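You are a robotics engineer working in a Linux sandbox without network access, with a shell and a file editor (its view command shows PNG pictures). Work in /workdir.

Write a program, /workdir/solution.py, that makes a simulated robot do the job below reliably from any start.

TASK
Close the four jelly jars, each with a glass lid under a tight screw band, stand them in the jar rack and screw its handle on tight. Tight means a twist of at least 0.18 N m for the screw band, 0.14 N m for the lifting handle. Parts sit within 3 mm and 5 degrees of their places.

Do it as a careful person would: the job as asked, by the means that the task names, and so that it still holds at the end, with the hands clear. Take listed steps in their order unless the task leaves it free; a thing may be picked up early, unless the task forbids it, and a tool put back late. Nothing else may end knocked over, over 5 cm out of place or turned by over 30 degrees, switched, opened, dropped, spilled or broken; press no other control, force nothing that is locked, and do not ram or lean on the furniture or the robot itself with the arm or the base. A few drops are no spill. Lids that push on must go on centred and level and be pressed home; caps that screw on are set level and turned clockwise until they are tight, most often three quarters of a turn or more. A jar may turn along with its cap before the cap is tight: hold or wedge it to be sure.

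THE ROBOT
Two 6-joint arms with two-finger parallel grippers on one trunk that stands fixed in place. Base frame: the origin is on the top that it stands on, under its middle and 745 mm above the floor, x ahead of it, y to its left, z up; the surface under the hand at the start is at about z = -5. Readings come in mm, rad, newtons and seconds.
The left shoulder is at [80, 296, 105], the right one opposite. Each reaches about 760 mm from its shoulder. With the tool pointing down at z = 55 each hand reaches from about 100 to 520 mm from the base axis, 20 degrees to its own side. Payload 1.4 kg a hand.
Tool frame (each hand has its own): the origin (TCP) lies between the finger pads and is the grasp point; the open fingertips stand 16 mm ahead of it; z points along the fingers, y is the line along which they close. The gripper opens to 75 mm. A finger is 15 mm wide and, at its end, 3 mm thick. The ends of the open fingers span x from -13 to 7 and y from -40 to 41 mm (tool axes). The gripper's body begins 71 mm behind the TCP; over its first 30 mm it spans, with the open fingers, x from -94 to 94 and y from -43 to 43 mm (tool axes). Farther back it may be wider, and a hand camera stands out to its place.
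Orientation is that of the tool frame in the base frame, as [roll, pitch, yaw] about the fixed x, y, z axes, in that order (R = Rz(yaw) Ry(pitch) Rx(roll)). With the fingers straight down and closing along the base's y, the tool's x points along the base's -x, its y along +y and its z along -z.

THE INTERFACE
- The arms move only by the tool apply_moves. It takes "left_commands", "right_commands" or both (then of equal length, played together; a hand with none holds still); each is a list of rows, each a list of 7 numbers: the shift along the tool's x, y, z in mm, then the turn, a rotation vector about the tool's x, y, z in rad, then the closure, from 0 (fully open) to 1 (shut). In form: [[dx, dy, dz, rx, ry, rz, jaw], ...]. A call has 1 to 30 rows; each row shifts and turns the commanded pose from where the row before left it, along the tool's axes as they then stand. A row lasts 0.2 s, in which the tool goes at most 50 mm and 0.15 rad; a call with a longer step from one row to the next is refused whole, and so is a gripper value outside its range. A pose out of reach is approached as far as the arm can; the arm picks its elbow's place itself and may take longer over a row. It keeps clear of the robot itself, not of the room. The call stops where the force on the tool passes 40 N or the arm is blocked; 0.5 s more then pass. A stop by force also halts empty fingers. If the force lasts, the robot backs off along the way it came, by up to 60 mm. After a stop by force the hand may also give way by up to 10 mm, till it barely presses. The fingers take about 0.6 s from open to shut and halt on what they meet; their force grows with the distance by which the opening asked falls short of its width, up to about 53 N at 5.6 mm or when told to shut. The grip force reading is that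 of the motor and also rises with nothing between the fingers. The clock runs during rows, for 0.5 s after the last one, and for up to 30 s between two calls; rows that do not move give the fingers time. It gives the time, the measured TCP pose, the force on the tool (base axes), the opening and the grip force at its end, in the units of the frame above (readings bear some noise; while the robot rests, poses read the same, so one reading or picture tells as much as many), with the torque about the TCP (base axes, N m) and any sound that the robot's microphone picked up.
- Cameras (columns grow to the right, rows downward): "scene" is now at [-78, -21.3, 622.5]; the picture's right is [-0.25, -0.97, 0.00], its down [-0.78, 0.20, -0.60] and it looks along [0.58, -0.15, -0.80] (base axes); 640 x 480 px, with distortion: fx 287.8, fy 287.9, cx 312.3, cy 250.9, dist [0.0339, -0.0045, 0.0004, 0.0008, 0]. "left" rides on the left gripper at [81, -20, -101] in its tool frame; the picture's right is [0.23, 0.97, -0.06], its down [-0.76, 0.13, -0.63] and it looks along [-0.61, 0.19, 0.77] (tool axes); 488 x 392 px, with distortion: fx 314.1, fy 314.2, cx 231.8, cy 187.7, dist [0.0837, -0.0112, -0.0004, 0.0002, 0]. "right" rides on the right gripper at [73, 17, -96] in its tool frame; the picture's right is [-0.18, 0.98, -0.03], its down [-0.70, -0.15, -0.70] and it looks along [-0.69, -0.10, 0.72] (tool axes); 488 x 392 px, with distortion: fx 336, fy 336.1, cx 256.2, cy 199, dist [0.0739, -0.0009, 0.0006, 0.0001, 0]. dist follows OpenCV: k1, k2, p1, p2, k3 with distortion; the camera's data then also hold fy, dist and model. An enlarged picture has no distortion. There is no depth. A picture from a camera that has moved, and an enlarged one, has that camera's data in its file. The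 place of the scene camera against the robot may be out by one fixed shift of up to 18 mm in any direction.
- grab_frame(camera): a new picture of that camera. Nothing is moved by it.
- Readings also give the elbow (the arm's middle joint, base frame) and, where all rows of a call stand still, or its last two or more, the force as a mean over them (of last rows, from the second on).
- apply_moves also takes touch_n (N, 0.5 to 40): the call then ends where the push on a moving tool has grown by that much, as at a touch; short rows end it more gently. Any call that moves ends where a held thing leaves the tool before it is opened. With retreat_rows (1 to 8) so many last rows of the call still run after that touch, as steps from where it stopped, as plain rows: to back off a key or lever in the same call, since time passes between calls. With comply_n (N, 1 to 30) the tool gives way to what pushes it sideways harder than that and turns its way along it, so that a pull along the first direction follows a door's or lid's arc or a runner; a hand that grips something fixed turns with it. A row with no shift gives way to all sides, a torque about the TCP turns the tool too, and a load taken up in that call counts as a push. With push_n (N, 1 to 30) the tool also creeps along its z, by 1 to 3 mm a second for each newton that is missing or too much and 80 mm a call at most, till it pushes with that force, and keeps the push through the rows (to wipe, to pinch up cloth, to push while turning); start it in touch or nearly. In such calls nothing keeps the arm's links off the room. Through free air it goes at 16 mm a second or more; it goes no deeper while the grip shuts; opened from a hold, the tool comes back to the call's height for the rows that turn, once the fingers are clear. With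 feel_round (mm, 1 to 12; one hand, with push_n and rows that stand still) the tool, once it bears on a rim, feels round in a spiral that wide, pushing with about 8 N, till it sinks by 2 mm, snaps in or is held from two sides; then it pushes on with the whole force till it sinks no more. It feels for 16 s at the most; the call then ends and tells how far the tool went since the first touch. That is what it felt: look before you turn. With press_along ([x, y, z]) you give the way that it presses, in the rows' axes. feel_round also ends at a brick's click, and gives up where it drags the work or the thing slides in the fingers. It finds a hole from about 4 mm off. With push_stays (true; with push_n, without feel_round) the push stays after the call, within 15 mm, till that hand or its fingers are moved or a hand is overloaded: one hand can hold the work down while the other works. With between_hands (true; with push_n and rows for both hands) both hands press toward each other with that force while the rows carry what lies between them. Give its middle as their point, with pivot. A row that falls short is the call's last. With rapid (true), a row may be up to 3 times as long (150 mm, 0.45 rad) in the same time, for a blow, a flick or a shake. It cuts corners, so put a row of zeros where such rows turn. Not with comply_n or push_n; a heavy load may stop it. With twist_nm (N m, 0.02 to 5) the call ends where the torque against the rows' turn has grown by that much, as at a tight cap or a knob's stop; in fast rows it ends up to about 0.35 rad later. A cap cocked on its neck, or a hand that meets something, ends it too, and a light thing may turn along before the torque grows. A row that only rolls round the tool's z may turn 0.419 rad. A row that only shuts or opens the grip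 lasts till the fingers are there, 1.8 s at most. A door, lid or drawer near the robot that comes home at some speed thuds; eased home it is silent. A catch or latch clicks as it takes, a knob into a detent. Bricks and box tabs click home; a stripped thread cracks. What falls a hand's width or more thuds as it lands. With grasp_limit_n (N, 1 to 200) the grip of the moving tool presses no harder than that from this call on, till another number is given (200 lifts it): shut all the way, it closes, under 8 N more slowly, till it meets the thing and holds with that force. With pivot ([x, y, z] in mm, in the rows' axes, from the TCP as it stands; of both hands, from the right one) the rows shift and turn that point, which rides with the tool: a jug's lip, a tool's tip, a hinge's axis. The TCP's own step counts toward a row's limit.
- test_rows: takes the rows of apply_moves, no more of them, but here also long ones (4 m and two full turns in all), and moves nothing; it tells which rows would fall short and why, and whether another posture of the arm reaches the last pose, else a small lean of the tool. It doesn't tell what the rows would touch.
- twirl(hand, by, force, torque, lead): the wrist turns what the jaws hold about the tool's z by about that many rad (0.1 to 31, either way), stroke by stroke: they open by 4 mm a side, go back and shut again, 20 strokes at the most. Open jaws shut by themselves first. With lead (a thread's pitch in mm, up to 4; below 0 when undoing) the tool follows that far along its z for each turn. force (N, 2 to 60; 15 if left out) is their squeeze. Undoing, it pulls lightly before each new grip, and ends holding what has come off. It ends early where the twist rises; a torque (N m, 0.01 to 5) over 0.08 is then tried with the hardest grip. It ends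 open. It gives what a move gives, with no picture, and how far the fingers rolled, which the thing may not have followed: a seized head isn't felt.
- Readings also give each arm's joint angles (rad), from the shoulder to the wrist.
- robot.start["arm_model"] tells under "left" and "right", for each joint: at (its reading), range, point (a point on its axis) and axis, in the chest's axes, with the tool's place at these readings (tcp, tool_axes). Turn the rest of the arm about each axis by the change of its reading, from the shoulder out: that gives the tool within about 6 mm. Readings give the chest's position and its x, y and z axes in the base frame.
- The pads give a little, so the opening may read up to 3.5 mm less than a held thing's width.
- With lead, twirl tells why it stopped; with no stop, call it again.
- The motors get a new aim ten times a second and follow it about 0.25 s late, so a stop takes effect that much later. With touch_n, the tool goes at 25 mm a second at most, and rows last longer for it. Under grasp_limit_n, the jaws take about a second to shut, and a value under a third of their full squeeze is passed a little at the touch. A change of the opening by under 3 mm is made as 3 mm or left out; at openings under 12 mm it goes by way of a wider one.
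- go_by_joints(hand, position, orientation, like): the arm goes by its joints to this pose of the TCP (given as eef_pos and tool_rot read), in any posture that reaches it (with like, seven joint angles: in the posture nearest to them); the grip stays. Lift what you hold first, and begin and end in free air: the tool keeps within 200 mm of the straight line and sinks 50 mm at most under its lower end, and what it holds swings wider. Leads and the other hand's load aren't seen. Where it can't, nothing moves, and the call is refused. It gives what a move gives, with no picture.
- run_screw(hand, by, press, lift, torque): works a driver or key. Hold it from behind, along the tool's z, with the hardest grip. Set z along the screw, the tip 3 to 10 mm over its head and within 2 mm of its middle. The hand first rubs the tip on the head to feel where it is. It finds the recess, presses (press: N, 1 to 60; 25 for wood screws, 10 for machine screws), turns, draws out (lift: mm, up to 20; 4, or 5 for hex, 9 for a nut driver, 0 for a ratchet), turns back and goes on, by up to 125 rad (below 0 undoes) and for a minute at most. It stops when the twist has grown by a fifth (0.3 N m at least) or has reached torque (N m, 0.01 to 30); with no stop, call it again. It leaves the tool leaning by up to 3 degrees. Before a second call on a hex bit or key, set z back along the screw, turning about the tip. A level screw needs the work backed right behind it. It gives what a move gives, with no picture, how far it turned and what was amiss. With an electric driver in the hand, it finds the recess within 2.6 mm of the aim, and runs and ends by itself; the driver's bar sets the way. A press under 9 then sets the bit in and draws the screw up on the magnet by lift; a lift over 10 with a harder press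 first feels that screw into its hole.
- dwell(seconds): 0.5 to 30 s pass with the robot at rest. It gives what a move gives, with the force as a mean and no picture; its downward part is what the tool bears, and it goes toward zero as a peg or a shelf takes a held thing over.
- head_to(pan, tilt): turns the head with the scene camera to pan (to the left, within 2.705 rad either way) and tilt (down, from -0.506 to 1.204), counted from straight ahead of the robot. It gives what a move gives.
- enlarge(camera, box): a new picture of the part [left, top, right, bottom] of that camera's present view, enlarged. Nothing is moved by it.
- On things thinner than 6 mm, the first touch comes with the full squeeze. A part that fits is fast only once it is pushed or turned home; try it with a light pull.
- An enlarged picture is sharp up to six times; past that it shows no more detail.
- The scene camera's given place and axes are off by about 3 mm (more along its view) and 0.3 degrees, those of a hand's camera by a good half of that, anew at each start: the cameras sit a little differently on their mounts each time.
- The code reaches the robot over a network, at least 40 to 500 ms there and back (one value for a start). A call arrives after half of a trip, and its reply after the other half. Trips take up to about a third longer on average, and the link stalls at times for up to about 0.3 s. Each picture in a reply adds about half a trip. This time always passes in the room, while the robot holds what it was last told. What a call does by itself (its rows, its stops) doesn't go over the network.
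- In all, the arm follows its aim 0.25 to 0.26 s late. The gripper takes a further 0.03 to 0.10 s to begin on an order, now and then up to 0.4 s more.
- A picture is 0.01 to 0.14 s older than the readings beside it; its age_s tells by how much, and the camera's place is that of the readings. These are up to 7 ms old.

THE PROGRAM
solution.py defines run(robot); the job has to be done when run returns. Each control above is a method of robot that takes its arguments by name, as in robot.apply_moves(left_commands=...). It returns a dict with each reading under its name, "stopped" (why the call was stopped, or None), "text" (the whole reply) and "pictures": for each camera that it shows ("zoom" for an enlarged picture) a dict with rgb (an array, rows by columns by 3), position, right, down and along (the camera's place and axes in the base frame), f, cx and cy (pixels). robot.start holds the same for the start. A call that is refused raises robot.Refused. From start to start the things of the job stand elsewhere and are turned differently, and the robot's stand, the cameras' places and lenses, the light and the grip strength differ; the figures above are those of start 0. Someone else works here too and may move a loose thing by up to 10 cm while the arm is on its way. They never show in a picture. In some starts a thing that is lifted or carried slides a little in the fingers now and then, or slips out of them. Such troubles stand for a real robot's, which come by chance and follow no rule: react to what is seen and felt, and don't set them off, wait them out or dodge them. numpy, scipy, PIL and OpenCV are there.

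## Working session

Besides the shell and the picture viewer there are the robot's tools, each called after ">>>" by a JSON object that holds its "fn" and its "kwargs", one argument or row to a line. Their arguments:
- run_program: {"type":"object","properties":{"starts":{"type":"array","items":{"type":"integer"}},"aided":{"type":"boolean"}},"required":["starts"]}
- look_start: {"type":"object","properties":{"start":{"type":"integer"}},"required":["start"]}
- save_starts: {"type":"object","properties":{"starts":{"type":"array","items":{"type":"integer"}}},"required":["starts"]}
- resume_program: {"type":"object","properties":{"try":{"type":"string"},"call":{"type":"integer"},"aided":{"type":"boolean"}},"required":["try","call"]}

Start 0 reads:
t: 0.0
left_eef_pos: [388.0, 219.7, 130.6]
left_tool_rot: [-3.138, -0.002, 3.14]
left_contact_force: [0.3, -0.2, -0.1]
left_wrist_torque: [0.03, 0.01, -0.01]
left_grip_width: 74.9
left_grip_force: 0.0
left_joint angles: [0.211, 0.428, 0.0, 1.281, 1.433, 1.567, 0.209]
left_elbow: [187.0, 272.8, 345.0]
right_eef_pos: [399.6, -297.4, 130.5]
right_tool_rot: [3.138, 0.007, 3.136]
right_contact_force: [-1.0, 0.6, -1.4]
right_wrist_torque: [0.0, 0.01, 0.04]
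right_grip_width: 74.9
right_grip_force: 0.0
right_joint angles: [0.003, 0.435, 0.0, 1.271, 1.429, 1.567, 0.01]
right_elbow: [190.8, -299.1, 344.1]
chest position: [-0.0, 0.1, 105.0]
chest axes: [[1.0, 0.0, 0.0], [0.0, 1.0, 0.0], [0.0, 0.0, 1.0]]
head pan, tilt: [-0.255, 0.929]
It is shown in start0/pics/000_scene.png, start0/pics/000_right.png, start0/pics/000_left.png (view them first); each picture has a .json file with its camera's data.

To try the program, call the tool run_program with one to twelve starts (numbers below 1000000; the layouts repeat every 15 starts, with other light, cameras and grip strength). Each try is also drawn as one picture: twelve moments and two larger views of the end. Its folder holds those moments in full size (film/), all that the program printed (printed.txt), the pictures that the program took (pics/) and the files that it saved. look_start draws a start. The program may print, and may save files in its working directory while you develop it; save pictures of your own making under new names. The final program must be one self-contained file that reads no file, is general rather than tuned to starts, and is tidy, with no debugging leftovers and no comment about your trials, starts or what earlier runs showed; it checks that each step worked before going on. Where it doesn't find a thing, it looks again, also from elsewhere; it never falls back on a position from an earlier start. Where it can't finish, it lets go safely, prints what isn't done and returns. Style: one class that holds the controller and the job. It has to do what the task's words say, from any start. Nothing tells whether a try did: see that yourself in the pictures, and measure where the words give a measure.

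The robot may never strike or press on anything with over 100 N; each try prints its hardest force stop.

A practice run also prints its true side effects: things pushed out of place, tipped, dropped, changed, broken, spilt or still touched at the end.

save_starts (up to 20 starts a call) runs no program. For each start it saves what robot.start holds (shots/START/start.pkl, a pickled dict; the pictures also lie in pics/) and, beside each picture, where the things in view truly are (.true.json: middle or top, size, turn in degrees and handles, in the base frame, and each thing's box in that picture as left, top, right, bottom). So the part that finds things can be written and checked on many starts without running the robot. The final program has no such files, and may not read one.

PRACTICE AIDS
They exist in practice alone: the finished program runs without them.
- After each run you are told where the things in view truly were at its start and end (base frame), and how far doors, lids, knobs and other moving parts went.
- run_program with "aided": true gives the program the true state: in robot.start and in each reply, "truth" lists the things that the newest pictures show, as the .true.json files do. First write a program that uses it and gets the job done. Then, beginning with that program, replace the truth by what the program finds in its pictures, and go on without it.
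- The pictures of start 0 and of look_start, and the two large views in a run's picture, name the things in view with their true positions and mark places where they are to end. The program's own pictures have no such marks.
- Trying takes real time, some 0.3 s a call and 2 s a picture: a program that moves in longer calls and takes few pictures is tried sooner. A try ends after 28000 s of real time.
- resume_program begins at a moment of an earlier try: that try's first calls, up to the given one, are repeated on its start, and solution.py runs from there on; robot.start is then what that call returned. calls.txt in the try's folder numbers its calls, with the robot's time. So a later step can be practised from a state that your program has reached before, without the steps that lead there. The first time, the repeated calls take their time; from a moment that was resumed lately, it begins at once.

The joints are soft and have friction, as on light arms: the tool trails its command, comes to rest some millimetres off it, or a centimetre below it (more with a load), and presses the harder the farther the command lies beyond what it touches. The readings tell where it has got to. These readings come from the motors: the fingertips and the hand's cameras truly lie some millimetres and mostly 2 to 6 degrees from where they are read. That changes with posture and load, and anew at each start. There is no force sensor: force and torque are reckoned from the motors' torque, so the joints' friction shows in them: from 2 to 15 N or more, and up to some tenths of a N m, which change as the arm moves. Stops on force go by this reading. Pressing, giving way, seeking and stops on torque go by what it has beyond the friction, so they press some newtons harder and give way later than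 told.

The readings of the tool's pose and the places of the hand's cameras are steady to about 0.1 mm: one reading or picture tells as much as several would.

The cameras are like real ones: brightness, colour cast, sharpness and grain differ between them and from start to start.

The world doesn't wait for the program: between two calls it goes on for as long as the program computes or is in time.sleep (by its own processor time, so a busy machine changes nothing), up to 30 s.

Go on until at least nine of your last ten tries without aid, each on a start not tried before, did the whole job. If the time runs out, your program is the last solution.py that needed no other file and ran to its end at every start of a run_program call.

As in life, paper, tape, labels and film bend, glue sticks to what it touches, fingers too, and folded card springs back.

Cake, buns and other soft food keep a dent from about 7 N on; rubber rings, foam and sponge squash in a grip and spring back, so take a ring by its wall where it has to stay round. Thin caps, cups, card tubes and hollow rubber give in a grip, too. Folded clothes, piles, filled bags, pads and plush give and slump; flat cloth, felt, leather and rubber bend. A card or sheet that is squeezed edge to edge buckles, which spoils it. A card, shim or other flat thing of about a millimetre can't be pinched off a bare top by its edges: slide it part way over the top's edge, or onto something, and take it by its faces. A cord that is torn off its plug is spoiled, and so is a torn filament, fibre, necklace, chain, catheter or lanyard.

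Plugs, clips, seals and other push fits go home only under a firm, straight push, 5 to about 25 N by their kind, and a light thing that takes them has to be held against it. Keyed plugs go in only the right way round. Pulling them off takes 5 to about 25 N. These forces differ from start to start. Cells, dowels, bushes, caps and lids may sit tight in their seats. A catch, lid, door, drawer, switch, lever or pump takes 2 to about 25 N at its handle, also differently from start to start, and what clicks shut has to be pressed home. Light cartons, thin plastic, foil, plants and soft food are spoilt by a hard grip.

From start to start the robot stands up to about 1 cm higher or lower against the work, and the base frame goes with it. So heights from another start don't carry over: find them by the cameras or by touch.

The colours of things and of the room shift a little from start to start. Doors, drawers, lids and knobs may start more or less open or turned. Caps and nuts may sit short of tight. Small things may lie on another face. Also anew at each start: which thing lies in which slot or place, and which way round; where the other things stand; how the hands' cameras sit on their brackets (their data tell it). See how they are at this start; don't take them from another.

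```bash
cd /workdir; ls -laR . | head -50; cat start0/pics/*.json; nproc; free -g; python3 --version
```

```text
.:
total 16
drwxr-xr-x  4 agent agent 4096 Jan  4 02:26 .
drwxr-xr-x 22 root  root  4096 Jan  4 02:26 ..
drwxr-xr-x  2 agent agent 4096 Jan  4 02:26 pics
drwxr-xr-x  3 agent agent 4096 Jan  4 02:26 start0

./pics:
total 8
drwxr-xr-x 2 agent agent 4096 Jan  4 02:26 .
drwxr-xr-x 4 agent agent 4096 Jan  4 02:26 ..

./start0:
total 12
drwxr-xr-x 3 agent agent 4096 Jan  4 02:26 .
drwxr-xr-x 4 agent agent 4096 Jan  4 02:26 ..
drwxr-xr-x 2 agent agent 4096 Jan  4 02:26 pics

./start0/pics:
total 1000
drwxr-xr-x 2 agent agent   4096 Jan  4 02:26 .
drwxr-xr-x 3 agent agent   4096 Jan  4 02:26 ..
-rw-r--r-- 1 agent agent    273 Jan  1  1970 000_left.json
-rw-r--r-- 1 agent agent 257536 Jan  1  1970 000_left.png
-rw-r--r-- 1 agent agent    273 Jan  1  1970 000_right.json
-rw-r--r-- 1 agent agent 249886 Jan  1  1970 000_right.png
-rw-r--r-- 1 agent agent    273 Jan  1  1970 000_scene.json
-rw-r--r-- 1 agent agent 490205 Jan  1  1970 000_scene.png
{"position": [308.4, 199.9, 230.7], "right": [-0.2239, 0.9727, 0.0614], "down": [0.765, 0.1364, 0.6294], "along": [0.6037, 0.1879, -0.7747], "f": 314.1, "cx": 231.8, "cy": 187.7, "fy": 314.2, "dist": [0.0837, -0.0112, -0.0004, 0.0002, 0], "model": "radial", "age_s": 0.095}{"position": [327.1, -281.0, 223.9], "right": [0.1809, 0.983, 0.0316], "down": [0.6983, -0.151, 0.6997], "along": [0.6925, -0.1045, -0.7138], "f": 336.0, "cx": 256.2, "cy": 199.0, "fy": 336.1, "dist": [0.0739, -0.0009, 0.0006, 0.0001, 0], "model": "radial", "age_s": 0.093}{"position": [-78.0, -21.3, 622.5], "right": [-0.2525, -0.9676, 0.0], "down": [-0.775, 0.2022, -0.5988], "along": [0.5794, -0.1512, -0.8009], "f": 287.8, "cx": 312.3, "cy": 250.9, "fy": 287.9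, "dist": [0.0339, -0.0045, 0.0004, 0.0008, 0], "model": "radial", "age_s": 0.115}2
               total        used        free      shared  buff/cache   available
Mem:               3           0           3           0           0           3
Swap:              0           0           0
Python 3.13.15
```

View /workdir/start0/pics/000_scene.png

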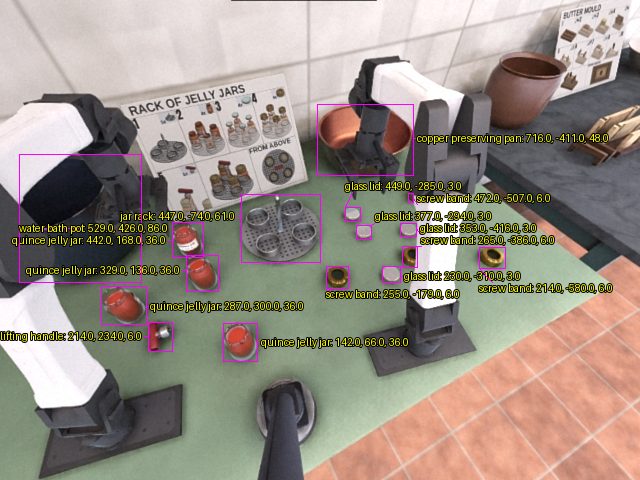

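View /workdir/start0/pics/000_right.png

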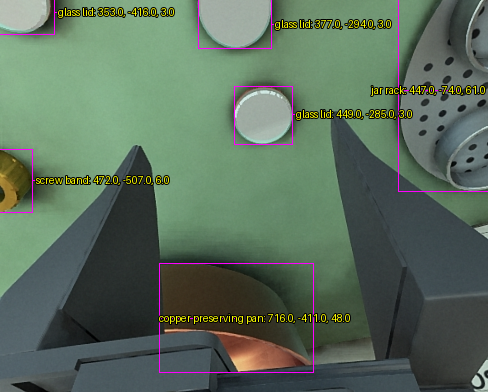

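View /workdir/start0/pics/000_left.png

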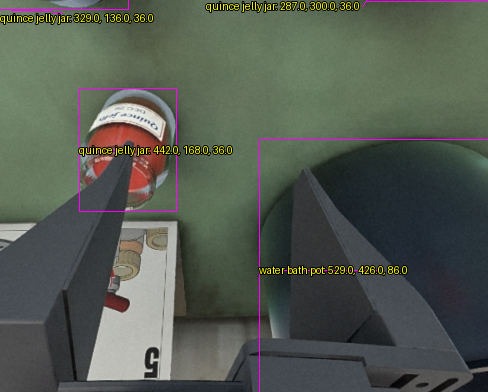

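>>> {"fn": "save_starts", "kwargs": {
  "starts": [0,1,2,3,4,5,6,7,8,9,10,11,12,13,14]
}}

```text
shots/0: start.pkl, pics/000_scene.true.json, pics/000_right.true.json, pics/000_left.true.json
shots/1: start.pkl, pics/000_scene.true.json, pics/000_right.true.json, pics/000_left.true.json
shots/2: start.pkl, pics/000_scene.true.json, pics/000_right.true.json, pics/000_left.true.json
shots/3: start.pkl, pics/000_scene.true.json, pics/000_right.true.json, pics/000_left.true.json
shots/4: start.pkl, pics/000_scene.true.json, pics/000_right.true.json, pics/000_left.true.json
shots/5: start.pkl, pics/000_scene.true.json, pics/000_right.true.json, pics/000_left.true.json
shots/6: start.pkl, pics/000_scene.true.json, pics/000_right.true.json, pics/000_left.true.json
shots/7: start.pkl, pics/000_scene.true.json, pics/000_right.true.json, pics/000_left.true.json
shots/8: start.pkl, pics/000_scene.true.json, pics/000_right.true.json, pics/000_left.true.json
shots/9: start.pkl, pics/000_scene.true.json, pics/000_right.true.json, pics/000_left.true.json
shots/10: start.pkl, pics/000_scene.true.json, pics/000_right.true.json, pics/000_left.true.json
shots/11: start.pkl, pics/000_scene.true.json, pics/000_right.true.json, pics/000_left.true.json
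shots/12: start.pkl, pics/000_scene.true.json, pics/000_right.true.json, pics/000_left.true.json
shots/13: start.pkl, pics/000_scene.true.json, pics/000_right.true.json, pics/000_left.true.json
shots/14: start.pkl, pics/000_scene.true.json, pics/000_right.true.json, pics/000_left.true.json
```

>>> {"fn": "look_start", "kwargs": {
  "start": 1
}}

```text
t: 0.0
left_eef_pos: [238.6, 462.7, 116.5]
left_tool_rot: [3.138, 0.002, -3.14]
left_contact_force: [-1.0, -1.7, 0.1]
left_wrist_torque: [0.0, 0.01, 0.0]
left_grip_width: 75.0
left_grip_force: 0.0
left_joint angles: [-0.63, 0.01, 0.0, 1.848, 1.279, 1.574, -0.628]
left_elbow: [79.1, 314.1, 369.0]
right_eef_pos: [397.3, -297.4, 132.2]
right_tool_rot: [3.138, -0.002, 3.14]
right_contact_force: [0.1, 0.0, -0.8]
right_wrist_torque: [0.03, 0.03, -0.01]
right_grip_width: 75.0
right_grip_force: 0.0
right_joint angles: [0.005, 0.435, 0.0, 1.265, 1.443, 1.567, 0.005]
right_elbow: [190.9, -299.0, 345.2]
chest position: [0.0, 0.1, 105.0]
chest axes: [[1.0, 0.0, 0.0], [0.0, 1.0, 0.0], [0.0, 0.0, 1.0]]
head pan, tilt: [-0.41, 0.913]
pictures: runs/002_start1/pics/000_scene.png, runs/002_start1/pics/000_right.png, runs/002_start1/pics/000_left.png
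```

```bash
cd /workdir; ls -R shots/0 runs; cat shots/0/pics/000_scene.true.json; echo; python3 -c "
import pickle
d=pickle.load(open('shots/0/start.pkl','rb'))
for k,v in d.items():
    if k=='pictures':
        for c,p in v.items(): print(c,{a:(b if a!='rgb' else b.shape) for a,b in p.items()})
    else: print(k,repr(v))
"; python3 -c "import cv2, scipy, numpy; print(cv2.__version__, scipy.__version__, numpy.__version__)"; pip list 2>/dev/null; which gcc g++
```

```text
runs:
002_start1

runs/002_start1:
pics

runs/002_start1/pics:
000_left.json
000_left.png
000_right.json
000_right.png
000_scene.json
000_scene.png

shots/0:
pics
start.pkl

shots/0/pics:
000_left.json
000_left.png
000_left.true.json
000_right.json
000_right.png
000_right.true.json
000_scene.json
000_scene.png
000_scene.true.json
{"time_s": 0.0, "things": [{"name": "jar rack", "centre": [447.0, -74.0, 61.0], "size": [220.0, 220.0, 131.0], "yaw": -172.0, "tilt": 0, "foot_top_z": [-5.0, 126.0], "box": [241, 194, 320, 262]}, {"name": "quince jelly jar", "centre": [142.0, 66.0, 36.0], "size": [56.0, 56.0, 82.0], "yaw": 87.0, "tilt": 0, "foot_top_z": [-5.0, 77.0], "box": [223, 323, 257, 361]}, {"name": "glass lid", "centre": [353.0, -416.0, 3.0], "size": [43.0, 43.0, 15.0], "yaw": 149.0, "tilt": 0, "foot_top_z": [-5.0, 10.0], "box": [400, 223, 416, 236]}, {"name": "quince jelly jar", "centre": [287.0, 300.0, 36.0], "size": [56.0, 56.0, 82.0], "yaw": 55.0, "tilt": 0, "foot_top_z": [-5.0, 77.0], "box": [101, 286, 146, 324]}, {"name": "glass lid", "centre": [230.0, -310.0, 3.0], "size": [43.0, 43.0, 15.0], "yaw": 105.0, "tilt": 0, "foot_top_z": [-5.0, 10.0], "box": [382, 266, 400, 282]}, {"name": "quince jelly jar", "centre": [329.0, 136.0, 36.0], "size": [56.0, 56.0, 82.0], "yaw": 91.0, "tilt": 0, "foot_top_z":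 [-5.0, 77.0], "box": [186, 255, 218, 291]}, {"name": "glass lid", "centre": [377.0, -294.0, 3.0], "size": [43.0, 43.0, 15.0], "yaw": 153.0, "tilt": 0, "foot_top_z": [-5.0, 10.0], "box": [356, 225, 371, 239]}, {"name": "quince jelly jar", "centre": [442.0, 168.0, 36.0], "size": [56.0, 56.0, 82.0], "yaw": -85.0, "tilt": 0, "foot_top_z": [-5.0, 77.0], "box": [172, 222, 203, 257]}, {"name": "glass lid", "centre": [449.0, -285.0, 3.0], "size": [43.0, 43.0, 15.0], "yaw": 56.0, "tilt": 0, "foot_top_z": [-5.0, 10.0], "box": [345, 207, 360, 221]}, {"name": "screw band", "centre": [265.0, -386.0, 6.0], "size": [52.0, 51.0, 21.0], "yaw": 91.0, "tilt": 0, "foot_top_z": [-5.0, 16.0], "box": [402, 246, 417, 267]}, {"name": "screw band", "centre": [214.0, -580.0, 6.0], "size": [52.0, 51.0, 21.0], "yaw": 139.0, "tilt": 0, "foot_top_z": [-5.0, 16.0], "box": [479, 247, 505, 268]}, {"name": "screw band", "centre": [472.0, -507.0, 6.0], "size": [52.0, 51.0, 21.0], "yaw": 27.0, "tilt": 0, "foot_top_z": [-5.0, 16.0], "box": [408, 193, 413, 202]}, {"name": "screw band", "centre": [255.0, -179.0, 6.0], "size": [52.0, 51.0, 21.0], "yaw": -175.0, "tilt": 0, "foot_top_z": [-5.0, 16.0], "box": [326, 266, 348, 288]}, {"name": "lifting handle", "centre": [214.0, 234.0, 6.0], "size": [60.0, 24.0, 42.0], "yaw": -174.0, "tilt": 99, "foot_top_z": [-9.0, 21.0], "box": [148, 322, 172, 351]}, {"name": "water bath pot", "centre": [529.0, 426.0, 86.0], "size": [262.0, 255.0, 182.0], "yaw": -94.0, "tilt": 0, "foot_top_z": [-5.0, 177.0], "box": [19, 154, 141, 282]}, {"name": "copper preserving pan", "centre": [716.0, -411.0, 48.0], "size": [308.0, 300.0, 106.0], "yaw": -120.0, "tilt": 0, "foot_top_z": [-5.0, 102.0], "box": [317, 104, 413, 175]}]}
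stopped None
text 't: 0.0\nleft_eef_pos: [388.0, 219.7, 130.6]\nleft_tool_rot: [-3.138, -0.002, 3.14]\nleft_contact_force: [0.3, -0.2, -0.1]\nleft_wrist_torque: [0.03, 0.01, -0.01]\nleft_grip_width: 74.9\nleft_grip_force: 0.0\nleft_joint angles: [0.211, 0.428, 0.0, 1.281, 1.433, 1.567, 0.209]\nleft_elbow: [187.0, 272.8, 345.0]\nright_eef_pos: [399.6, -297.4, 130.5]\nright_tool_rot: [3.138, 0.007, 3.136]\nright_contact_force: [-1.0, 0.6, -1.4]\nright_wrist_torque: [0.0, 0.01, 0.04]\nright_grip_width: 74.9\nright_grip_force: 0.0\nright_joint angles: [0.003, 0.435, 0.0, 1.271, 1.429, 1.567, 0.01]\nright_elbow: [190.8, -299.1, 344.1]\nchest position: [-0.0, 0.1, 105.0]\nchest axes: [[1.0, 0.0, 0.0], [0.0, 1.0, 0.0], [0.0, 0.0, 1.0]]\nhead pan, tilt: [-0.255, 0.929]'
t 0.0
left_eef_pos [388.0, 219.7, 130.6]
left_tool_rot [-3.138, -0.002, 3.14]
left_contact_force [0.3, -0.2, -0.1]
left_wrist_torque [0.03, 0.01, -0.01]
left_grip_width 74.9
left_grip_force 0.0
left_joint angles [0.211, 0.428, 0.0, 1.281, 1.433, 1.567, 0.209]
left_elbow [187.0, 272.8, 345.0]
right_eef_pos [399.6, -297.4, 130.5]
right_tool_rot [3.138, 0.007, 3.136]
right_contact_force [-1.0, 0.6, -1.4]
right_wrist_torque [0.0, 0.01, 0.04]
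right_grip_width 74.9
right_grip_force 0.0
right_joint angles [0.003, 0.435, 0.0, 1.271, 1.429, 1.567, 0.01]
right_elbow [190.8, -299.1, 344.1]
chest position [-0.0, 0.1, 105.0]
chest axes [[1.0, 0.0, 0.0], [0.0, 1.0, 0.0], [0.0, 0.0, 1.0]]
head pan, tilt [-0.255, 0.929]
scene {'position': array([-78. , -21.3, 622.5]), 'right': array([-0.2525, -0.9676,  0.    ]), 'down': array([-0.775 ,  0.2022, -0.5988]), 'along': array([ 0.5794, -0.1512, -0.8009]), 'f': 287.8, 'cx': 312.3, 'cy': 250.9, 'fy': 287.9, 'dist': array([ 0.0339, -0.0045,  0.0004,  0.0008,  0.    ]), 'model': 'radial', 'age_s': 0.115, 'rgb': (480, 640, 3)}
right {'position': array([ 327.1, -281. ,  223.9]), 'right': array([0.1809, 0.983 , 0.0316]), 'down': array([ 0.6983, -0.151 ,  0.6997]), 'along': array([ 0.6925, -0.1045, -0.7138]), 'f': 336.0, 'cx': 256.2, 'cy': 199.0, 'fy': 336.1, 'dist': array([ 0.0739, -0.0009,  0.0006,  0.0001,  0.    ]), 'model': 'radial', 'age_s': 0.093, 'rgb': (392, 488, 3)}
left {'position': array([308.4, 199.9, 230.7]), 'right': array([-0.2239,  0.9727,  0.0614]), 'down': array([0.765 , 0.1364, 0.6294]), 'along': array([ 0.6037,  0.1879, -0.7747]), 'f': 314.1, 'cx': 231.8, 'cy': 187.7, 'fy': 314.2, 'dist': array([ 0.0837, -0.0112, -0.0004,  0.0002,  0.    ]), 'model': 'radial', 'age_s': 0.095, 'rgb': (392, 488, 3)}
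arm_model {'left': {'at': [0.21118, 0.42848, 0.0, 1.28125, 1.43222, 1.56696, 0.20909], 'range': [[-2.58309, 3.01942], [-1.53589, 2.05949], [0.0, 0.0], [0.03491, 3.05433], [-1.53589, 1.53589], [0.03491, 3.10669], [-2.05949, 2.05949]], 'point': [[60.0, 300.0, -40.9], [79.6, 295.8, 0.0], [79.6, 295.8, 0.0], [186.8, 272.8, 240.2], [432.2, 220.2, 265.7], [470.8, 211.9, 191.7], [432.1, 220.1, 156.4]], 'axis': [[0.0, 0.0, -1.0], [0.2096, 0.9778, 0.0], [0.0, 0.0, 0.0], [0.2096, 0.9778, 0.0], [0.2096, 0.9778, 0.0], [0.9778, -0.2096, -0.0003], [0.0011, 0.0037, 1.0]], 'slides': [False, False, False, False, False, False, False], 'tcp': [388.0, 219.7, 25.4], 'tool_axes': [[-1.0, 0.0022, 0.0011], [0.0022, 1.0, -0.0037], [-0.0011, -0.0037, -1.0]]}, 'right': {'at': [0.00401, 0.43511, 0.0, 1.27025, 1.42942, 1.56661, 0.00977], 'range': [[-2.58309, 3.01942], [-1.53589, 2.05949], [0.0, 0.0], [0.03491, 3.05433], [-1.53589, 1.53589], [0.03491, 3.10669], [-2.05949, 2.05949]], 'point': [[60.0, -300.0, -40.9], [80.0, -299.9, 0.0], [80.0, -299.9, 0.0], [191.3, -299.4, 239.4], [442.1, -298.4, 266.0], [482.1, -298.3, 192.3], [442.9, -298.3, 156.7]], 'axis': [[0.0, 0.0, 1.0], [-0.004, 1.0, 0.0], [0.0, 0.0, 0.0], [-0.004, 1.0, 0.0], [-0.004, 1.0, 0.0], [-1.0, -0.004, -0.0068], [0.0067, 0.0042, -1.0]], 'slides': [False, False, False, False, False, False, False], 'tcp': [399.7, -297.5, 25.4], 'tool_axes': [[-1.0, 0.0057, -0.0067], [0.0057, 1.0, 0.0042], [0.0067, 0.0042, -1.0]]}}
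4.12.0 1.16.1 2.3.5which: no gcc in (/usr/local/sbin:/usr/local/bin:/usr/sbin:/usr/bin:/sbin:/bin)
which: no g++ in (/usr/local/sbin:/usr/local/bin:/usr/sbin:/usr/bin:/sbin:/bin)
```

View /workdir/runs/002_start1/pics/000_scene.png

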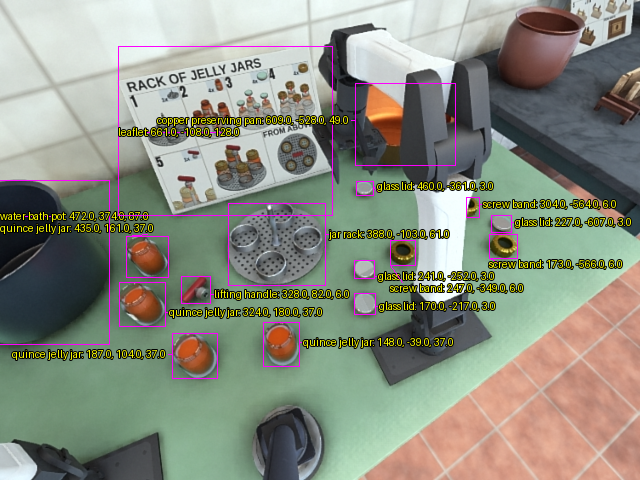

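```bash
cd /workdir; python3 -c "
import json,glob,pickle
for s in range(15):
    seen={}
    for f in glob.glob(f'shots/{s}/pics/*.true.json'):
        for t in json.load(open(f))['things']:
            seen[(t['name'],tuple(t['centre']))]=t
    d=pickle.load(open(f'shots/{s}/start.pkl','rb'))
    print('START',s,d['left_eef_pos'],d['right_eef_pos'],d['head pan, tilt'],d['pictures']['scene']['position'], [ (c,p['f'],p['rgb'].shape) for c,p in d['pictures'].items()])
    for n in sorted(set(k[0] for k in seen)):
        ts=[t for k,t in seen.items() if k[0]==n]
        print('  ',n,ts[0]['size'],ts[0]['foot_top_z'],[(int(t['centre'][0]),int(t['centre'][1]),int(t['yaw']),t['tilt']) for t in ts], [k for k in ts[0] if k not in ('name','centre','size','yaw','tilt','foot_top_z','box')])
"
cat > solution.py <<'EOF'
def run(robot):
    print(robot.start.keys())
    print(robot.start.get('truth'))
    print([a for a in dir(robot) if not a.startswith('_')])
    for box in ([115,40,335,215],[120,60,240,150],[215,50,335,140],[140,130,260,220],[220,120,340,210],[225,195,335,290],[165,265,225,315],[120,230,180,285],[345,230,425,290],[250,315,315,370]):
        r=robot.enlarge(camera='scene',box=box)
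        print(r['text'])
        print({k:(v if k!='rgb' else v.shape) for k,v in r['pictures']['zoom'].items()})
EOF
```

```text
START 0 [388.0, 219.7, 130.6] [399.6, -297.4, 130.5] [-0.255, 0.929] [-78.  -21.3 622.5] [('scene', 287.8, (480, 640, 3)), ('right', 336.0, (392, 488, 3)), ('left', 314.1, (392, 488, 3))]
   copper preserving pan [308.0, 300.0, 106.0] [-5.0, 102.0] [(716, -411, -120, 0)] []
   glass lid [43.0, 43.0, 15.0] [-5.0, 10.0] [(353, -416, 149, 0), (230, -310, 105, 0), (377, -294, 153, 0), (449, -285, 56, 0)] []
   jar rack [220.0, 220.0, 131.0] [-5.0, 126.0] [(447, -74, -172, 0)] []
   lifting handle [60.0, 24.0, 42.0] [-9.0, 21.0] [(214, 234, -174, 99)] []
   quince jelly jar [56.0, 56.0, 82.0] [-5.0, 77.0] [(142, 66, 87, 0), (287, 300, 55, 0), (329, 136, 91, 0), (442, 168, -85, 0)] []
   screw band [52.0, 51.0, 21.0] [-5.0, 16.0] [(265, -386, 91, 0), (214, -580, 139, 0), (472, -507, 27, 0), (255, -179, -175, 0)] []
   water bath pot [262.0, 255.0, 182.0] [-5.0, 177.0] [(529, 426, -94, 0)] []
START 1 [238.6, 462.7, 116.5] [397.3, -297.4, 132.2] [-0.41, 0.913] [-81.3 -34.1 623.8] [('scene', 337.4, (480, 640, 3)), ('right', 323.4, (392, 488, 3)), ('left', 283.2, (392, 488, 3))]
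   copper preserving pan [308.0, 300.0, 106.0] [-4.0, 102.0] [(609, -528, -61, 0)] []
   glass lid [43.0, 43.0, 15.0] [-4.0, 11.0] [(170, -217, -90, 0), (460, -361, -108, 0), (241, -252, -177, 0), (227, -607, 91, 0)] []
   jar rack [220.0, 220.0, 131.0] [-4.0, 127.0] [(388, -103, 19, 0)] []
   leaflet [420.0, 193.0, 265.0] [-4.0, 261.0] [(661, -108, -91, 0)] []
   lifting handle [60.0, 24.0, 42.0] [-9.0, 21.0] [(328, 82, 129, 99)] []
   quince jelly jar [56.0, 56.0, 82.0] [-4.0, 78.0] [(324, 180, -168, 0), (187, 104, 146, 0), (435, 161, 124, 0), (148, -39, 58, 0)] []
   screw band [52.0, 51.0, 21.0] [-4.0, 17.0] [(173, -566, 29, 0), (247, -349, 153, 0), (304, -564, -74, 0)] []
   water bath pot [262.0, 255.0, 182.0] [-4.0, 178.0] [(472, 374, -74, 0)] []
START 2 [158.9, 540.1, 131.5] [398.7, -297.9, 130.7] [0.134, 0.887] [-73.2  11.8 626.2] [('scene', 254.1, (480, 640, 3)), ('right', 322.4, (392, 488, 3)), ('left', 328.3, (392, 488, 3))]
   copper preserving pan [308.0, 300.0, 106.0] [-10.0, 97.0] [(508, -213, -158, 0)] []
   glass lid [43.0, 43.0, 15.0] [-10.0, 5.0] [(441, 16, 31, 0), (495, 95, 96, 0), (319, -151, 110, 0), (373, -42, -37, 0)] []
   jar rack [220.0, 220.0, 131.0] [-10.0, 121.0] [(353, 291, -13, 0)] []
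   lifting handle [60.0, 24.0, 42.0] [-14.0, 16.0] [(380, 548, 25, 99)] []
   quince jelly jar [56.0, 56.0, 82.0] [-10.0, 72.0] [(196, 411, 171, 0), (288, 495, -114, 0), (579, 391, -140, 0), (582, 579, -50, 0)] []
   screw band [52.0, 51.0, 21.0] [-10.0, 11.0] [(165, -164, 33, 0), (299, 19, 146, 0), (227, -102, 102, 0), (102, 171, 86, 0)] []
START 3 [388.4, 219.4, 131.7] [398.7, -298.3, 130.8] [-0.173, 1.023] [-83.6 -13.3 614.8] [('scene', 338.4, (480, 640, 3)), ('right', 339.9, (392, 488, 3)), ('left', 347.9, (392, 488, 3))]
   copper preserving pan [308.0, 300.0, 106.0] [-6.0, 101.0] [(710, -521, -51, 0)] []
   glass lid [43.0, 43.0, 15.0] [-6.0, 9.0] [(451, -144, -3, 0), (420, -432, -48, 0), (450, -534, 172, 0), (235, -368, -114, 0)] []
   jar rack [220.0, 220.0, 131.0] [-6.0, 125.0] [(273, -131, 12, 0)] []
   leaflet [420.0, 193.0, 265.0] [-6.0, 259.0] [(664, -63, -94, 0)] []
   lifting handle [60.0, 24.0, 42.0] [-10.0, 20.0] [(287, 67, -169, 99)] []
   quince jelly jar [56.0, 56.0, 82.0] [-6.0, 76.0] [(303, 144, -100, 0), (169, 197, -66, 0), (440, 42, 90, 0), (282, 255, -96, 0)] []
   screw band [52.0, 51.0, 21.0] [-6.0, 15.0] [(175, -444, -15, 0), (428, -324, -112, 0), (478, -232, -114, 0)] []
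   water bath pot [262.0, 255.0, 182.0] [-6.0, 176.0] [(568, 372, -71, 0)] []
START 4 [397.8, 298.0, 128.0] [399.4, -297.7, 130.3] [-0.44, 1.079] [-93.9 -31.1 610.6] [('scene', 289.2, (480, 640, 3)), ('right', 276.6, (392, 488, 3)), ('left', 331.0, (392, 488, 3))]
   copper preserving pan [308.0, 300.0, 106.0] [-1.0, 105.0] [(682, -627, -54, 0)] []
   glass lid [43.0, 43.0, 15.0] [-1.0, 14.0] [(405, -698, 39, 0), (197, -525, -144, 0)] []
   jar rack [220.0, 220.0, 131.0] [-1.0, 130.0] [(352, -196, 81, 0)] []
   leaflet [420.0, 193.0, 265.0] [-1.0, 264.0] [(671, -186, -82, 0)] []
   lifting handle [60.0, 24.0, 42.0] [-6.0, 24.0] [(313, 178, -77, 99)] []
   quince jelly jar [56.0, 56.0, 82.0] [-1.0, 81.0] [(167, 6, 95, 0), (255, 80, -70, 0), (194, 138, 60, 0), (379, 42, -95, 0)] []
   screw band [52.0, 51.0, 21.0] [-1.0, 20.0] [(267, -675, -45, 0), (400, -504, 6, 0), (423, -416, -167, 0), (171, -607, -3, 0)] []
   water bath pot [262.0, 255.0, 182.0] [-1.0, 181.0] [(634, 276, -112, 0)] []
START 5 [307.9, 297.7, 131.0] [158.5, -540.2, 130.7] [-0.386, 0.923] [-81.2 -32.  622.9] [('scene', 324.4, (480, 640, 3)), ('right', 339.6, (392, 488, 3)), ('left', 341.5, (392, 488, 3))]
   glass lid [43.0, 43.0, 15.0] [-1.0, 14.0] [(238, -403, -46, 0), (326, -506, -53, 0), (268, -721, 59, 0), (463, -482, -74, 0)] []
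   jar rack [220.0, 220.0, 131.0] [-1.0, 130.0] [(308, -217, -109, 0)] []
   lifting handle [60.0, 24.0, 42.0] [-5.0, 25.0] [(444, -119, -81, 99)] []
   quince jelly jar [56.0, 56.0, 82.0] [-1.0, 81.0] [(230, 172, -112, 0), (255, -37, -77, 0), (114, -51, 103, 0), (366, 136, 3, 0)] []
   screw band [52.0, 51.0, 21.0] [-1.0, 20.0] [(550, -449, 169, 0), (356, -423, 163, 0), (118, -432, -27, 0), (383, -658, 161, 0)] []
   water bath pot [262.0, 255.0, 182.0] [-1.0, 181.0] [(586, 244, -92, 0)] []
START 6 [397.9, 297.6, 138.4] [399.1, -297.6, 130.3] [0.569, 0.972] [-91.4  44.  618.8] [('scene', 283.2, (480, 640, 3)), ('right', 282.5, (392, 488, 3)), ('left', 334.9, (392, 488, 3))]
   copper preserving pan [308.0, 300.0, 106.0] [-4.0, 102.0] [(674, -55, -62, 0)] []
   glass lid [43.0, 43.0, 15.0] [-4.0, 11.0] [(361, 69, 171, 0), (198, -73, -158, 0), (296, 21, -23, 0), (374, -64, -37, 0)] []
   jar rack [220.0, 220.0, 131.0] [-4.0, 127.0] [(265, 339, -82, 0)] []
   leaflet [420.0, 193.0, 265.0] [-4.0, 261.0] [(598, 398, -69, 0)] []
   lifting handle [60.0, 24.0, 42.0] [-9.0, 21.0] [(248, 547, -4, 99)] []
   quince jelly jar [56.0, 56.0, 82.0] [-4.0, 78.0] [(264, 627, -78, 0), (50, 578, 41, 0), (129, 814, 171, 0), (180, 722, -103, 0)] []
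   screw band [52.0, 51.0, 21.0] [-4.0, 17.0] [(118, 49, -139, 0), (249, 131, 44, 0), (340, 202, -99, 0), (117, 141, -62, 0)] []
START 7 [192.8, 623.7, 103.5] [397.6, -297.7, 131.9] [0.304, 0.96] [-81.3  24.6 619.8] [('scene', 265.1, (480, 640, 3)), ('right', 360.8, (392, 488, 3)), ('left', 350.7, (392, 488, 3))]
   copper preserving pan [308.0, 300.0, 106.0] [-5.0, 101.0] [(558, -220, -111, 0)] []
   glass lid [43.0, 43.0, 15.0] [-5.0, 10.0] [(342, -238, -24, 0), (363, 68, 120, 0), (428, -33, -74, 0), (183, 159, -33, 0)] []
   jar rack [220.0, 220.0, 131.0] [-5.0, 126.0] [(350, 220, -85, 0)] []
   lifting handle [60.0, 24.0, 42.0] [-10.0, 20.0] [(284, 442, -95, 99)] []
   quince jelly jar [56.0, 56.0, 82.0] [-5.0, 77.0] [(335, 652, -151, 0), (198, 418, -9, 0), (552, 522, -138, 0), (481, 450, -107, 0)] []
   screw band [52.0, 51.0, 21.0] [-5.0, 16.0] [(147, 67, 51, 0), (277, -103, -7, 0), (460, 56, -6, 0), (91, -74, 57, 0)] []
START 8 [397.6, 298.0, 131.4] [397.8, -297.9, 130.9] [0.328, 1.031] [-87.2  24.8 614.2] [('scene', 300.8, (480, 640, 3)), ('right', 284.0, (392, 488, 3)), ('left', 339.3, (392, 488, 3))]
   copper preserving pan [308.0, 300.0, 106.0] [-8.0, 98.0] [(519, -278, -49, 0)] []
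   glass lid [43.0, 43.0, 15.0] [-8.0, 7.0] [(98, -16, -16, 0), (158, -290, 170, 0), (235, -64, 160, 0), (45, -130, -133, 0)] []
   jar rack [220.0, 220.0, 131.0] [-8.0, 123.0] [(368, 201, -23, 0)] []
   leaflet [420.0, 193.0, 265.0] [-8.0, 257.0] [(629, 130, -89, 0)] []
   lifting handle [60.0, 24.0, 42.0] [-13.0, 18.0] [(482, 341, -91, 99)] []
   quince jelly jar [56.0, 56.0, 82.0] [-8.0, 74.0] [(213, 293, 47, 0), (350, 460, 27, 0), (152, 69, -168, 0), (210, 534, 67, 0)] []
   screw band [52.0, 51.0, 21.0] [-8.0, 13.0] [(360, 41, -106, 0), (364, -89, 134, 0), (299, -173, -171, 0), (250, 11, -34, 0)] []
START 9 [306.5, 297.8, 131.0] [306.8, -298.1, 130.5] [-0.635, 1.108] [-103.2  -41.9  608.5] [('scene', 291.1, (480, 640, 3)), ('right', 278.8, (392, 488, 3)), ('left', 319.7, (392, 488, 3))]
   glass lid [43.0, 43.0, 15.0] [-2.0, 13.0] [(203, -765, 74, 0), (211, -410, 133, 0), (410, -465, 62, 0)] []
   jar rack [220.0, 220.0, 131.0] [-2.0, 129.0] [(259, -221, -101, 0)] []
   leaflet [420.0, 193.0, 265.0] [-2.0, 263.0] [(591, -276, -98, 0)] []
   lifting handle [60.0, 24.0, 42.0] [-6.0, 24.0] [(443, -91, 30, 99)] []
   quince jelly jar [56.0, 56.0, 82.0] [-2.0, 80.0] [(151, 129, -8, 0), (133, -25, 144, 0), (268, 43, 140, 0), (416, 39, -150, 0)] []
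   screw band [52.0, 51.0, 21.0] [-2.0, 19.0] [(17, -450, 119, 0), (47, -584, 141, 0), (281, -763, 145, 0), (320, -425, 1, 0)] []
   water bath pot [262.0, 255.0, 182.0] [-2.0, 180.0] [(589, 162, -77, 0)] []
START 10 [398.2, 297.5, 131.3] [398.4, -298.0, 130.7] [0.361, 0.906] [-79.2  30.6 624.4] [('scene', 281.9, (480, 640, 3)), ('right', 353.8, (392, 488, 3)), ('left', 278.2, (392, 488, 3))]
   copper preserving pan [308.0, 300.0, 106.0] [-5.0, 101.0] [(565, -167, -52, 0)] []
   glass lid [43.0, 43.0, 15.0] [-5.0, 10.0] [(327, -150, -37, 0), (279, -194, -170, 0), (381, -82, -146, 0), (273, 67, -25, 0)] []
   jar rack [220.0, 220.0, 131.0] [-5.0, 126.0] [(286, 326, -118, 0)] []
   leaflet [420.0, 193.0, 265.0] [-5.0, 260.0] [(632, 255, -86, 0)] []
   lifting handle [60.0, 24.0, 42.0] [-9.0, 21.0] [(186, 632, 0, 99)] []
   quince jelly jar [56.0, 56.0, 82.0] [-5.0, 77.0] [(152, 477, 168, 0), (304, 588, -77, 0), (376, 495, -18, 0)] []
   screw band [52.0, 51.0, 21.0] [-5.0, 16.0] [(82, 107, -106, 0), (470, 69, -57, 0), (462, 224, -20, 0), (386, 99, -85, 0)] []
START 11 [306.4, 298.1, 150.0] [398.9, -298.3, 130.8] [-0.567, 1.08] [-98.6 -39.2 610.5] [('scene', 329.8, (480, 640, 3)), ('right', 274.3, (392, 488, 3)), ('left', 286.7, (392, 488, 3))]
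   glass lid [43.0, 43.0, 15.0] [-3.0, 12.0] [(453, -466, -166, 0), (237, -464, -122, 0), (264, -605, -177, 0), (352, -415, -57, 0)] []
   jar rack [220.0, 220.0, 131.0] [-3.0, 128.0] [(277, -229, -101, 0)] []
   leaflet [420.0, 193.0, 265.0] [-3.0, 263.0] [(603, -146, -85, 0)] []
   lifting handle [60.0, 24.0, 42.0] [-7.0, 23.0] [(368, 171, -7, 99)] []
   quince jelly jar [56.0, 56.0, 82.0] [-3.0, 79.0] [(71, -105, -102, 0), (149, -41, 3, 0), (330, -51, -33, 0), (390, 80, 51, 0)] []
   screw band [52.0, 51.0, 21.0] [-3.0, 18.0] [(48, -647, -65, 0), (148, -657, 161, 0), (86, -529, 20, 0), (201, -544, -166, 0)] []
   water bath pot [262.0, 255.0, 182.0] [-3.0, 180.0] [(544, 261, -93, 0)] []
START 12 [397.8, 298.5, 131.5] [398.2, -298.2, 130.6] [0.391, 0.972] [-84.6  31.  618.9] [('scene', 323.5, (480, 640, 3)), ('right', 331.8, (392, 488, 3)), ('left', 278.2, (392, 488, 3))]
   copper preserving pan [308.0, 300.0, 106.0] [-10.0, 97.0] [(599, -252, -101, 0)] []
   glass lid [43.0, 43.0, 15.0] [-10.0, 5.0] [(398, 83, -91, 0), (195, 93, -153, 0), (147, 234, 34, 0), (294, -222, 56, 0)] []
   jar rack [220.0, 220.0, 131.0] [-10.0, 121.0] [(385, 250, -104, 0)] []
   leaflet [420.0, 193.0, 265.0] [-10.0, 256.0] [(697, 270, -88, 0)] []
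   lifting handle [60.0, 24.0, 42.0] [-14.0, 16.0] [(512, 405, -21, 99)] []
   quince jelly jar [56.0, 56.0, 82.0] [-10.0, 72.0] [(140, 425, 40, 0), (467, 599, 115, 0), (226, 493, 91, 0), (535, 483, 63, 0)] []
   screw band [52.0, 51.0, 21.0] [-10.0, 11.0] [(364, -51, -98, 0), (161, -34, 173, 0), (325, 71, 144, 0), (391, 16, -87, 0)] []
START 13 [306.8, 297.6, 131.2] [399.6, -297.9, 130.3] [-0.565, 1.063] [-97.2 -39.9 611.9] [('scene', 289.8, (480, 640, 3)), ('right', 327.5, (392, 488, 3)), ('left', 292.9, (392, 488, 3))]
   glass lid [43.0, 43.0, 15.0] [-5.0, 10.0] [(179, -521, 114, 0), (249, -646, 172, 0), (135, -641, -89, 0), (162, -815, 64, 0)] []
   jar rack [220.0, 220.0, 131.0] [-5.0, 126.0] [(257, -298, -108, 0)] []
   leaflet [420.0, 193.0, 265.0] [-5.0, 260.0] [(591, -415, -96, 0)] []
   lifting handle [60.0, 24.0, 42.0] [-10.0, 21.0] [(279, -3, 2, 99)] []
   quince jelly jar [56.0, 56.0, 82.0] [-5.0, 77.0] [(43, -103, -60, 0), (147, -15, -103, 0), (395, -103, -120, 0), (366, 84, 54, 0)] []
   screw band [52.0, 51.0, 21.0] [-5.0, 16.0] [(36, -587, -122, 0), (80, -530, -110, 0), (427, -523, 111, 0), (257, -532, 121, 0)] []
   water bath pot [262.0, 255.0, 182.0] [-5.0, 177.0] [(554, 195, -81, 0)] []
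START 14 [285.9, 444.3, 131.1] [399.1, -298.1, 130.6] [0.112, 1.056] [-85.5   8.3 612.4] [('scene', 287.0, (480, 640, 3)), ('right', 303.3, (392, 488, 3)), ('left', 317.5, (392, 488, 3))]
   copper preserving pan [308.0, 300.0, 106.0] [-4.0, 103.0] [(682, -361, -65, 0)] []
   glass lid [43.0, 43.0, 15.0] [-4.0, 11.0] [(200, -179, -89, 0), (324, -104, 97, 0), (137, -153, 62, 0), (244, -82, 174, 0)] []
   jar rack [220.0, 220.0, 131.0] [-4.0, 127.0] [(290, 73, -72, 0)] []
   lifting handle [60.0, 24.0, 42.0] [-8.0, 22.0] [(329, 544, -138, 99)] []
   quince jelly jar [56.0, 56.0, 82.0] [-4.0, 78.0] [(151, 363, -78, 0), (263, 400, -17, 0), (295, 252, 81, 0), (423, 372, 8, 0)] []
   screw band [52.0, 51.0, 21.0] [-4.0, 17.0] [(445, -404, 107, 0), (146, -240, 157, 0), (405, -97, -3, 0), (423, -251, -156, 0)] []
   water bath pot [262.0, 255.0, 182.0] [-4.0, 178.0] [(591, 569, -95, 0)] []
```

>>> {"fn": "run_program", "kwargs": {
  "starts": [1],
  "aided": true
}}

```text
start 1: the program ran to its end; ended at 3 s after 10 calls; force stops 0; side effects: none; picture: runs/003_start1/film.png
truly, at the start (base frame, mm): jar rack middle [388.0, -103.0, 61.0], turned 19.0 degrees; quince jelly jar middle [324.0, 180.0, 37.0], turned -168.0 degrees; glass lid middle [170.0, -217.0, 3.0], turned -90.0 degrees; quince jelly jar middle [187.0, 104.0, 37.0], turned 146.0 degrees; glass lid middle [460.0, -361.0, 3.0], turned -108.0 degrees; quince jelly jar middle [435.0, 161.0, 37.0], turned 124.0 degrees; glass lid middle [241.0, -252.0, 3.0], turned -177.0 degrees; quince jelly jar middle [148.0, -39.0, 37.0], turned 58.0 degrees; glass lid middle [227.0, -607.0, 3.0], turned 91.0 degrees; screw band middle [173.0, -566.0, 6.0], turned 29.0 degrees; screw band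 middle [247.0, -349.0, 6.0], turned 153.0 degrees; screw band middle [304.0, -564.0, 6.0], turned -74.0 degrees; lifting handle middle [328.0, 82.0, 6.0], turned 129.0 degrees; water bath pot middle [472.0, 374.0, 87.0], turned -74.0 degrees; leaflet middle [661.0, -108.0, 128.0], turned -91.0 degrees; copper preserving pan middle [609.0, -528.0, 49.0], turned -61.0 degrees
truly, at the end (base frame, mm): jar rack middle [388.0, -103.0, 61.0], turned 19.0 degrees; quince jelly jar middle [324.0, 180.0, 37.0], turned -168.0 degrees; glass lid middle [170.0, -217.0, 3.0], turned -90.0 degrees; quince jelly jar middle [187.0, 104.0, 37.0], turned 146.0 degrees; glass lid middle [460.0, -361.0, 3.0], turned -108.0 degrees; quince jelly jar middle [435.0, 161.0, 37.0], turned 124.0 degrees; glass lid middle [241.0, -252.0, 3.0], turned -177.0 degrees; quince jelly jar middle [148.0, -39.0, 37.0], turned 58.0 degrees; glass lid middle [227.0, -607.0, 3.0], turned 91.0 degrees; screw band middle [173.0, -566.0, 6.0], turned 29.0 degrees; screw band middle [247.0, -349.0, 6.0], turned 153.0 degrees; screw band middle [304.0, -564.0, 6.0], turned -74.0 degrees; lifting handle middle [328.0, 82.0, 6.0], turned 129.0 degrees; water bath pot middle [472.0, 374.0, 87.0], turned -74.0 degrees; leaflet middle [661.0, -108.0, 128.0], turned -91.0 degrees; copper preserving pan middle [609.0, -528.0, 49.0], turned -61.0 degrees
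-0.2432, -0.7916]), 'f': 1794.3, 'cx': 1132.5, 'cy': 934.6, 'age_s': 0.015, 'rgb': (480, 640, 3)}
5.33 times; it has an f, cx and cy of its own
{'position': array([-81.3, -34.1, 623.8]), 'right': array([-0.398 , -0.9174,  0.    ]), 'down': array([-0.7262,  0.315 , -0.611 ]), 'along': array([ 0.5606, -0.2432, -0.7916]), 'f': 1799.4, 'cx': 627.2, 'cy': 989.4, 'age_s': 0.02, 'rgb': (480, 640, 3)}
5.32 times; it has an f, cx and cy of its own
{'position': array([-81.3, -34.1, 623.8]), 'right': array([-0.398 , -0.9174,  0.    ]), 'down': array([-0.7262,  0.315 , -0.611 ]), 'along': array([ 0.5606, -0.2432, -0.7916]), 'f': 1795.6, 'cx': 1026.0, 'cy': 563.1, 'age_s': 0.036, 'rgb': (480, 640, 3)}
5.33 times; it has an f, cx and cy of its own
{'position': array([-81.3, -34.1, 623.8]), 'right': array([-0.398 , -0.9174,  0.    ]), 'down': array([-0.7262,  0.315 , -0.611 ]), 'along': array([ 0.5606, -0.2432, -0.7916]), 'f': 1799.4, 'cx': 600.5, 'cy': 617.3, 'age_s': 0.017, 'rgb': (480, 640, 3)}
5.05 times; it has an f, cx and cy of its own
{'position': array([-81.3, -34.1, 623.8]), 'right': array([-0.398 , -0.9174,  0.    ]), 'down': array([-0.7262,  0.315 , -0.611 ]), 'along': array([ 0.5606, -0.2432, -0.7916]), 'f': 1704.8, 'cx': 585.9, 'cy': 206.1, 'age_s': 0.042, 'rgb': (480, 640, 3)}
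9.58 times; it has an f, cx and cy of its own
{'position': array([-81.3, -34.1, 623.8]), 'right': array([-0.398 , -0.9174,  0.    ]), 'down': array([-0.7262,  0.315 , -0.611 ]), 'along': array([ 0.5606, -0.2432, -0.7916]), 'f': 3233.0, 'cx': 1640.1, 'cy': -279.6, 'age_s': 0.038, 'rgb': (480, 640, 3)}
8.71 times; it has an f, cx and cy of its own
{'position': array([-81.3, -34.1, 623.8]), 'right': array([-0.398 , -0.9174,  0.    ]), 'down': array([-0.7262,  0.315 , -0.611 ]), 'along': array([ 0.5606, -0.2432, -0.7916]), 'f': 2938.6, 'cx': 1912.9, 'cy': 50.3, 'age_s': 0.023, 'rgb': (480, 640, 3)}
8.01 times; it has an f, cx and cy of its own
{'position': array([-81.3, -34.1, 623.8]), 'right': array([-0.398 , -0.9174,  0.    ]), 'down': array([-0.7262,  0.315 , -0.611 ]), 'along': array([ 0.5606, -0.2432, -0.7916]), 'f': 2701.0, 'cx': -99.5, 'cy': 46.9, 'age_s': 0.031, 'rgb': (480, 640, 3)}
8.70 times; it has an f, cx and cy of its own
{'position': array([-81.3, -34.1, 623.8]), 'right': array([-0.398 , -0.9174,  0.    ]), 'down': array([-0.7262,  0.315 , -0.611 ]), 'along': array([ 0.5606, -0.2432, -0.7916]), 'f': 2934.1, 'cx': 756.3, 'cy': -687.9, 'age_s': 0.036, 'rgb': (480, 640, 3)}
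```

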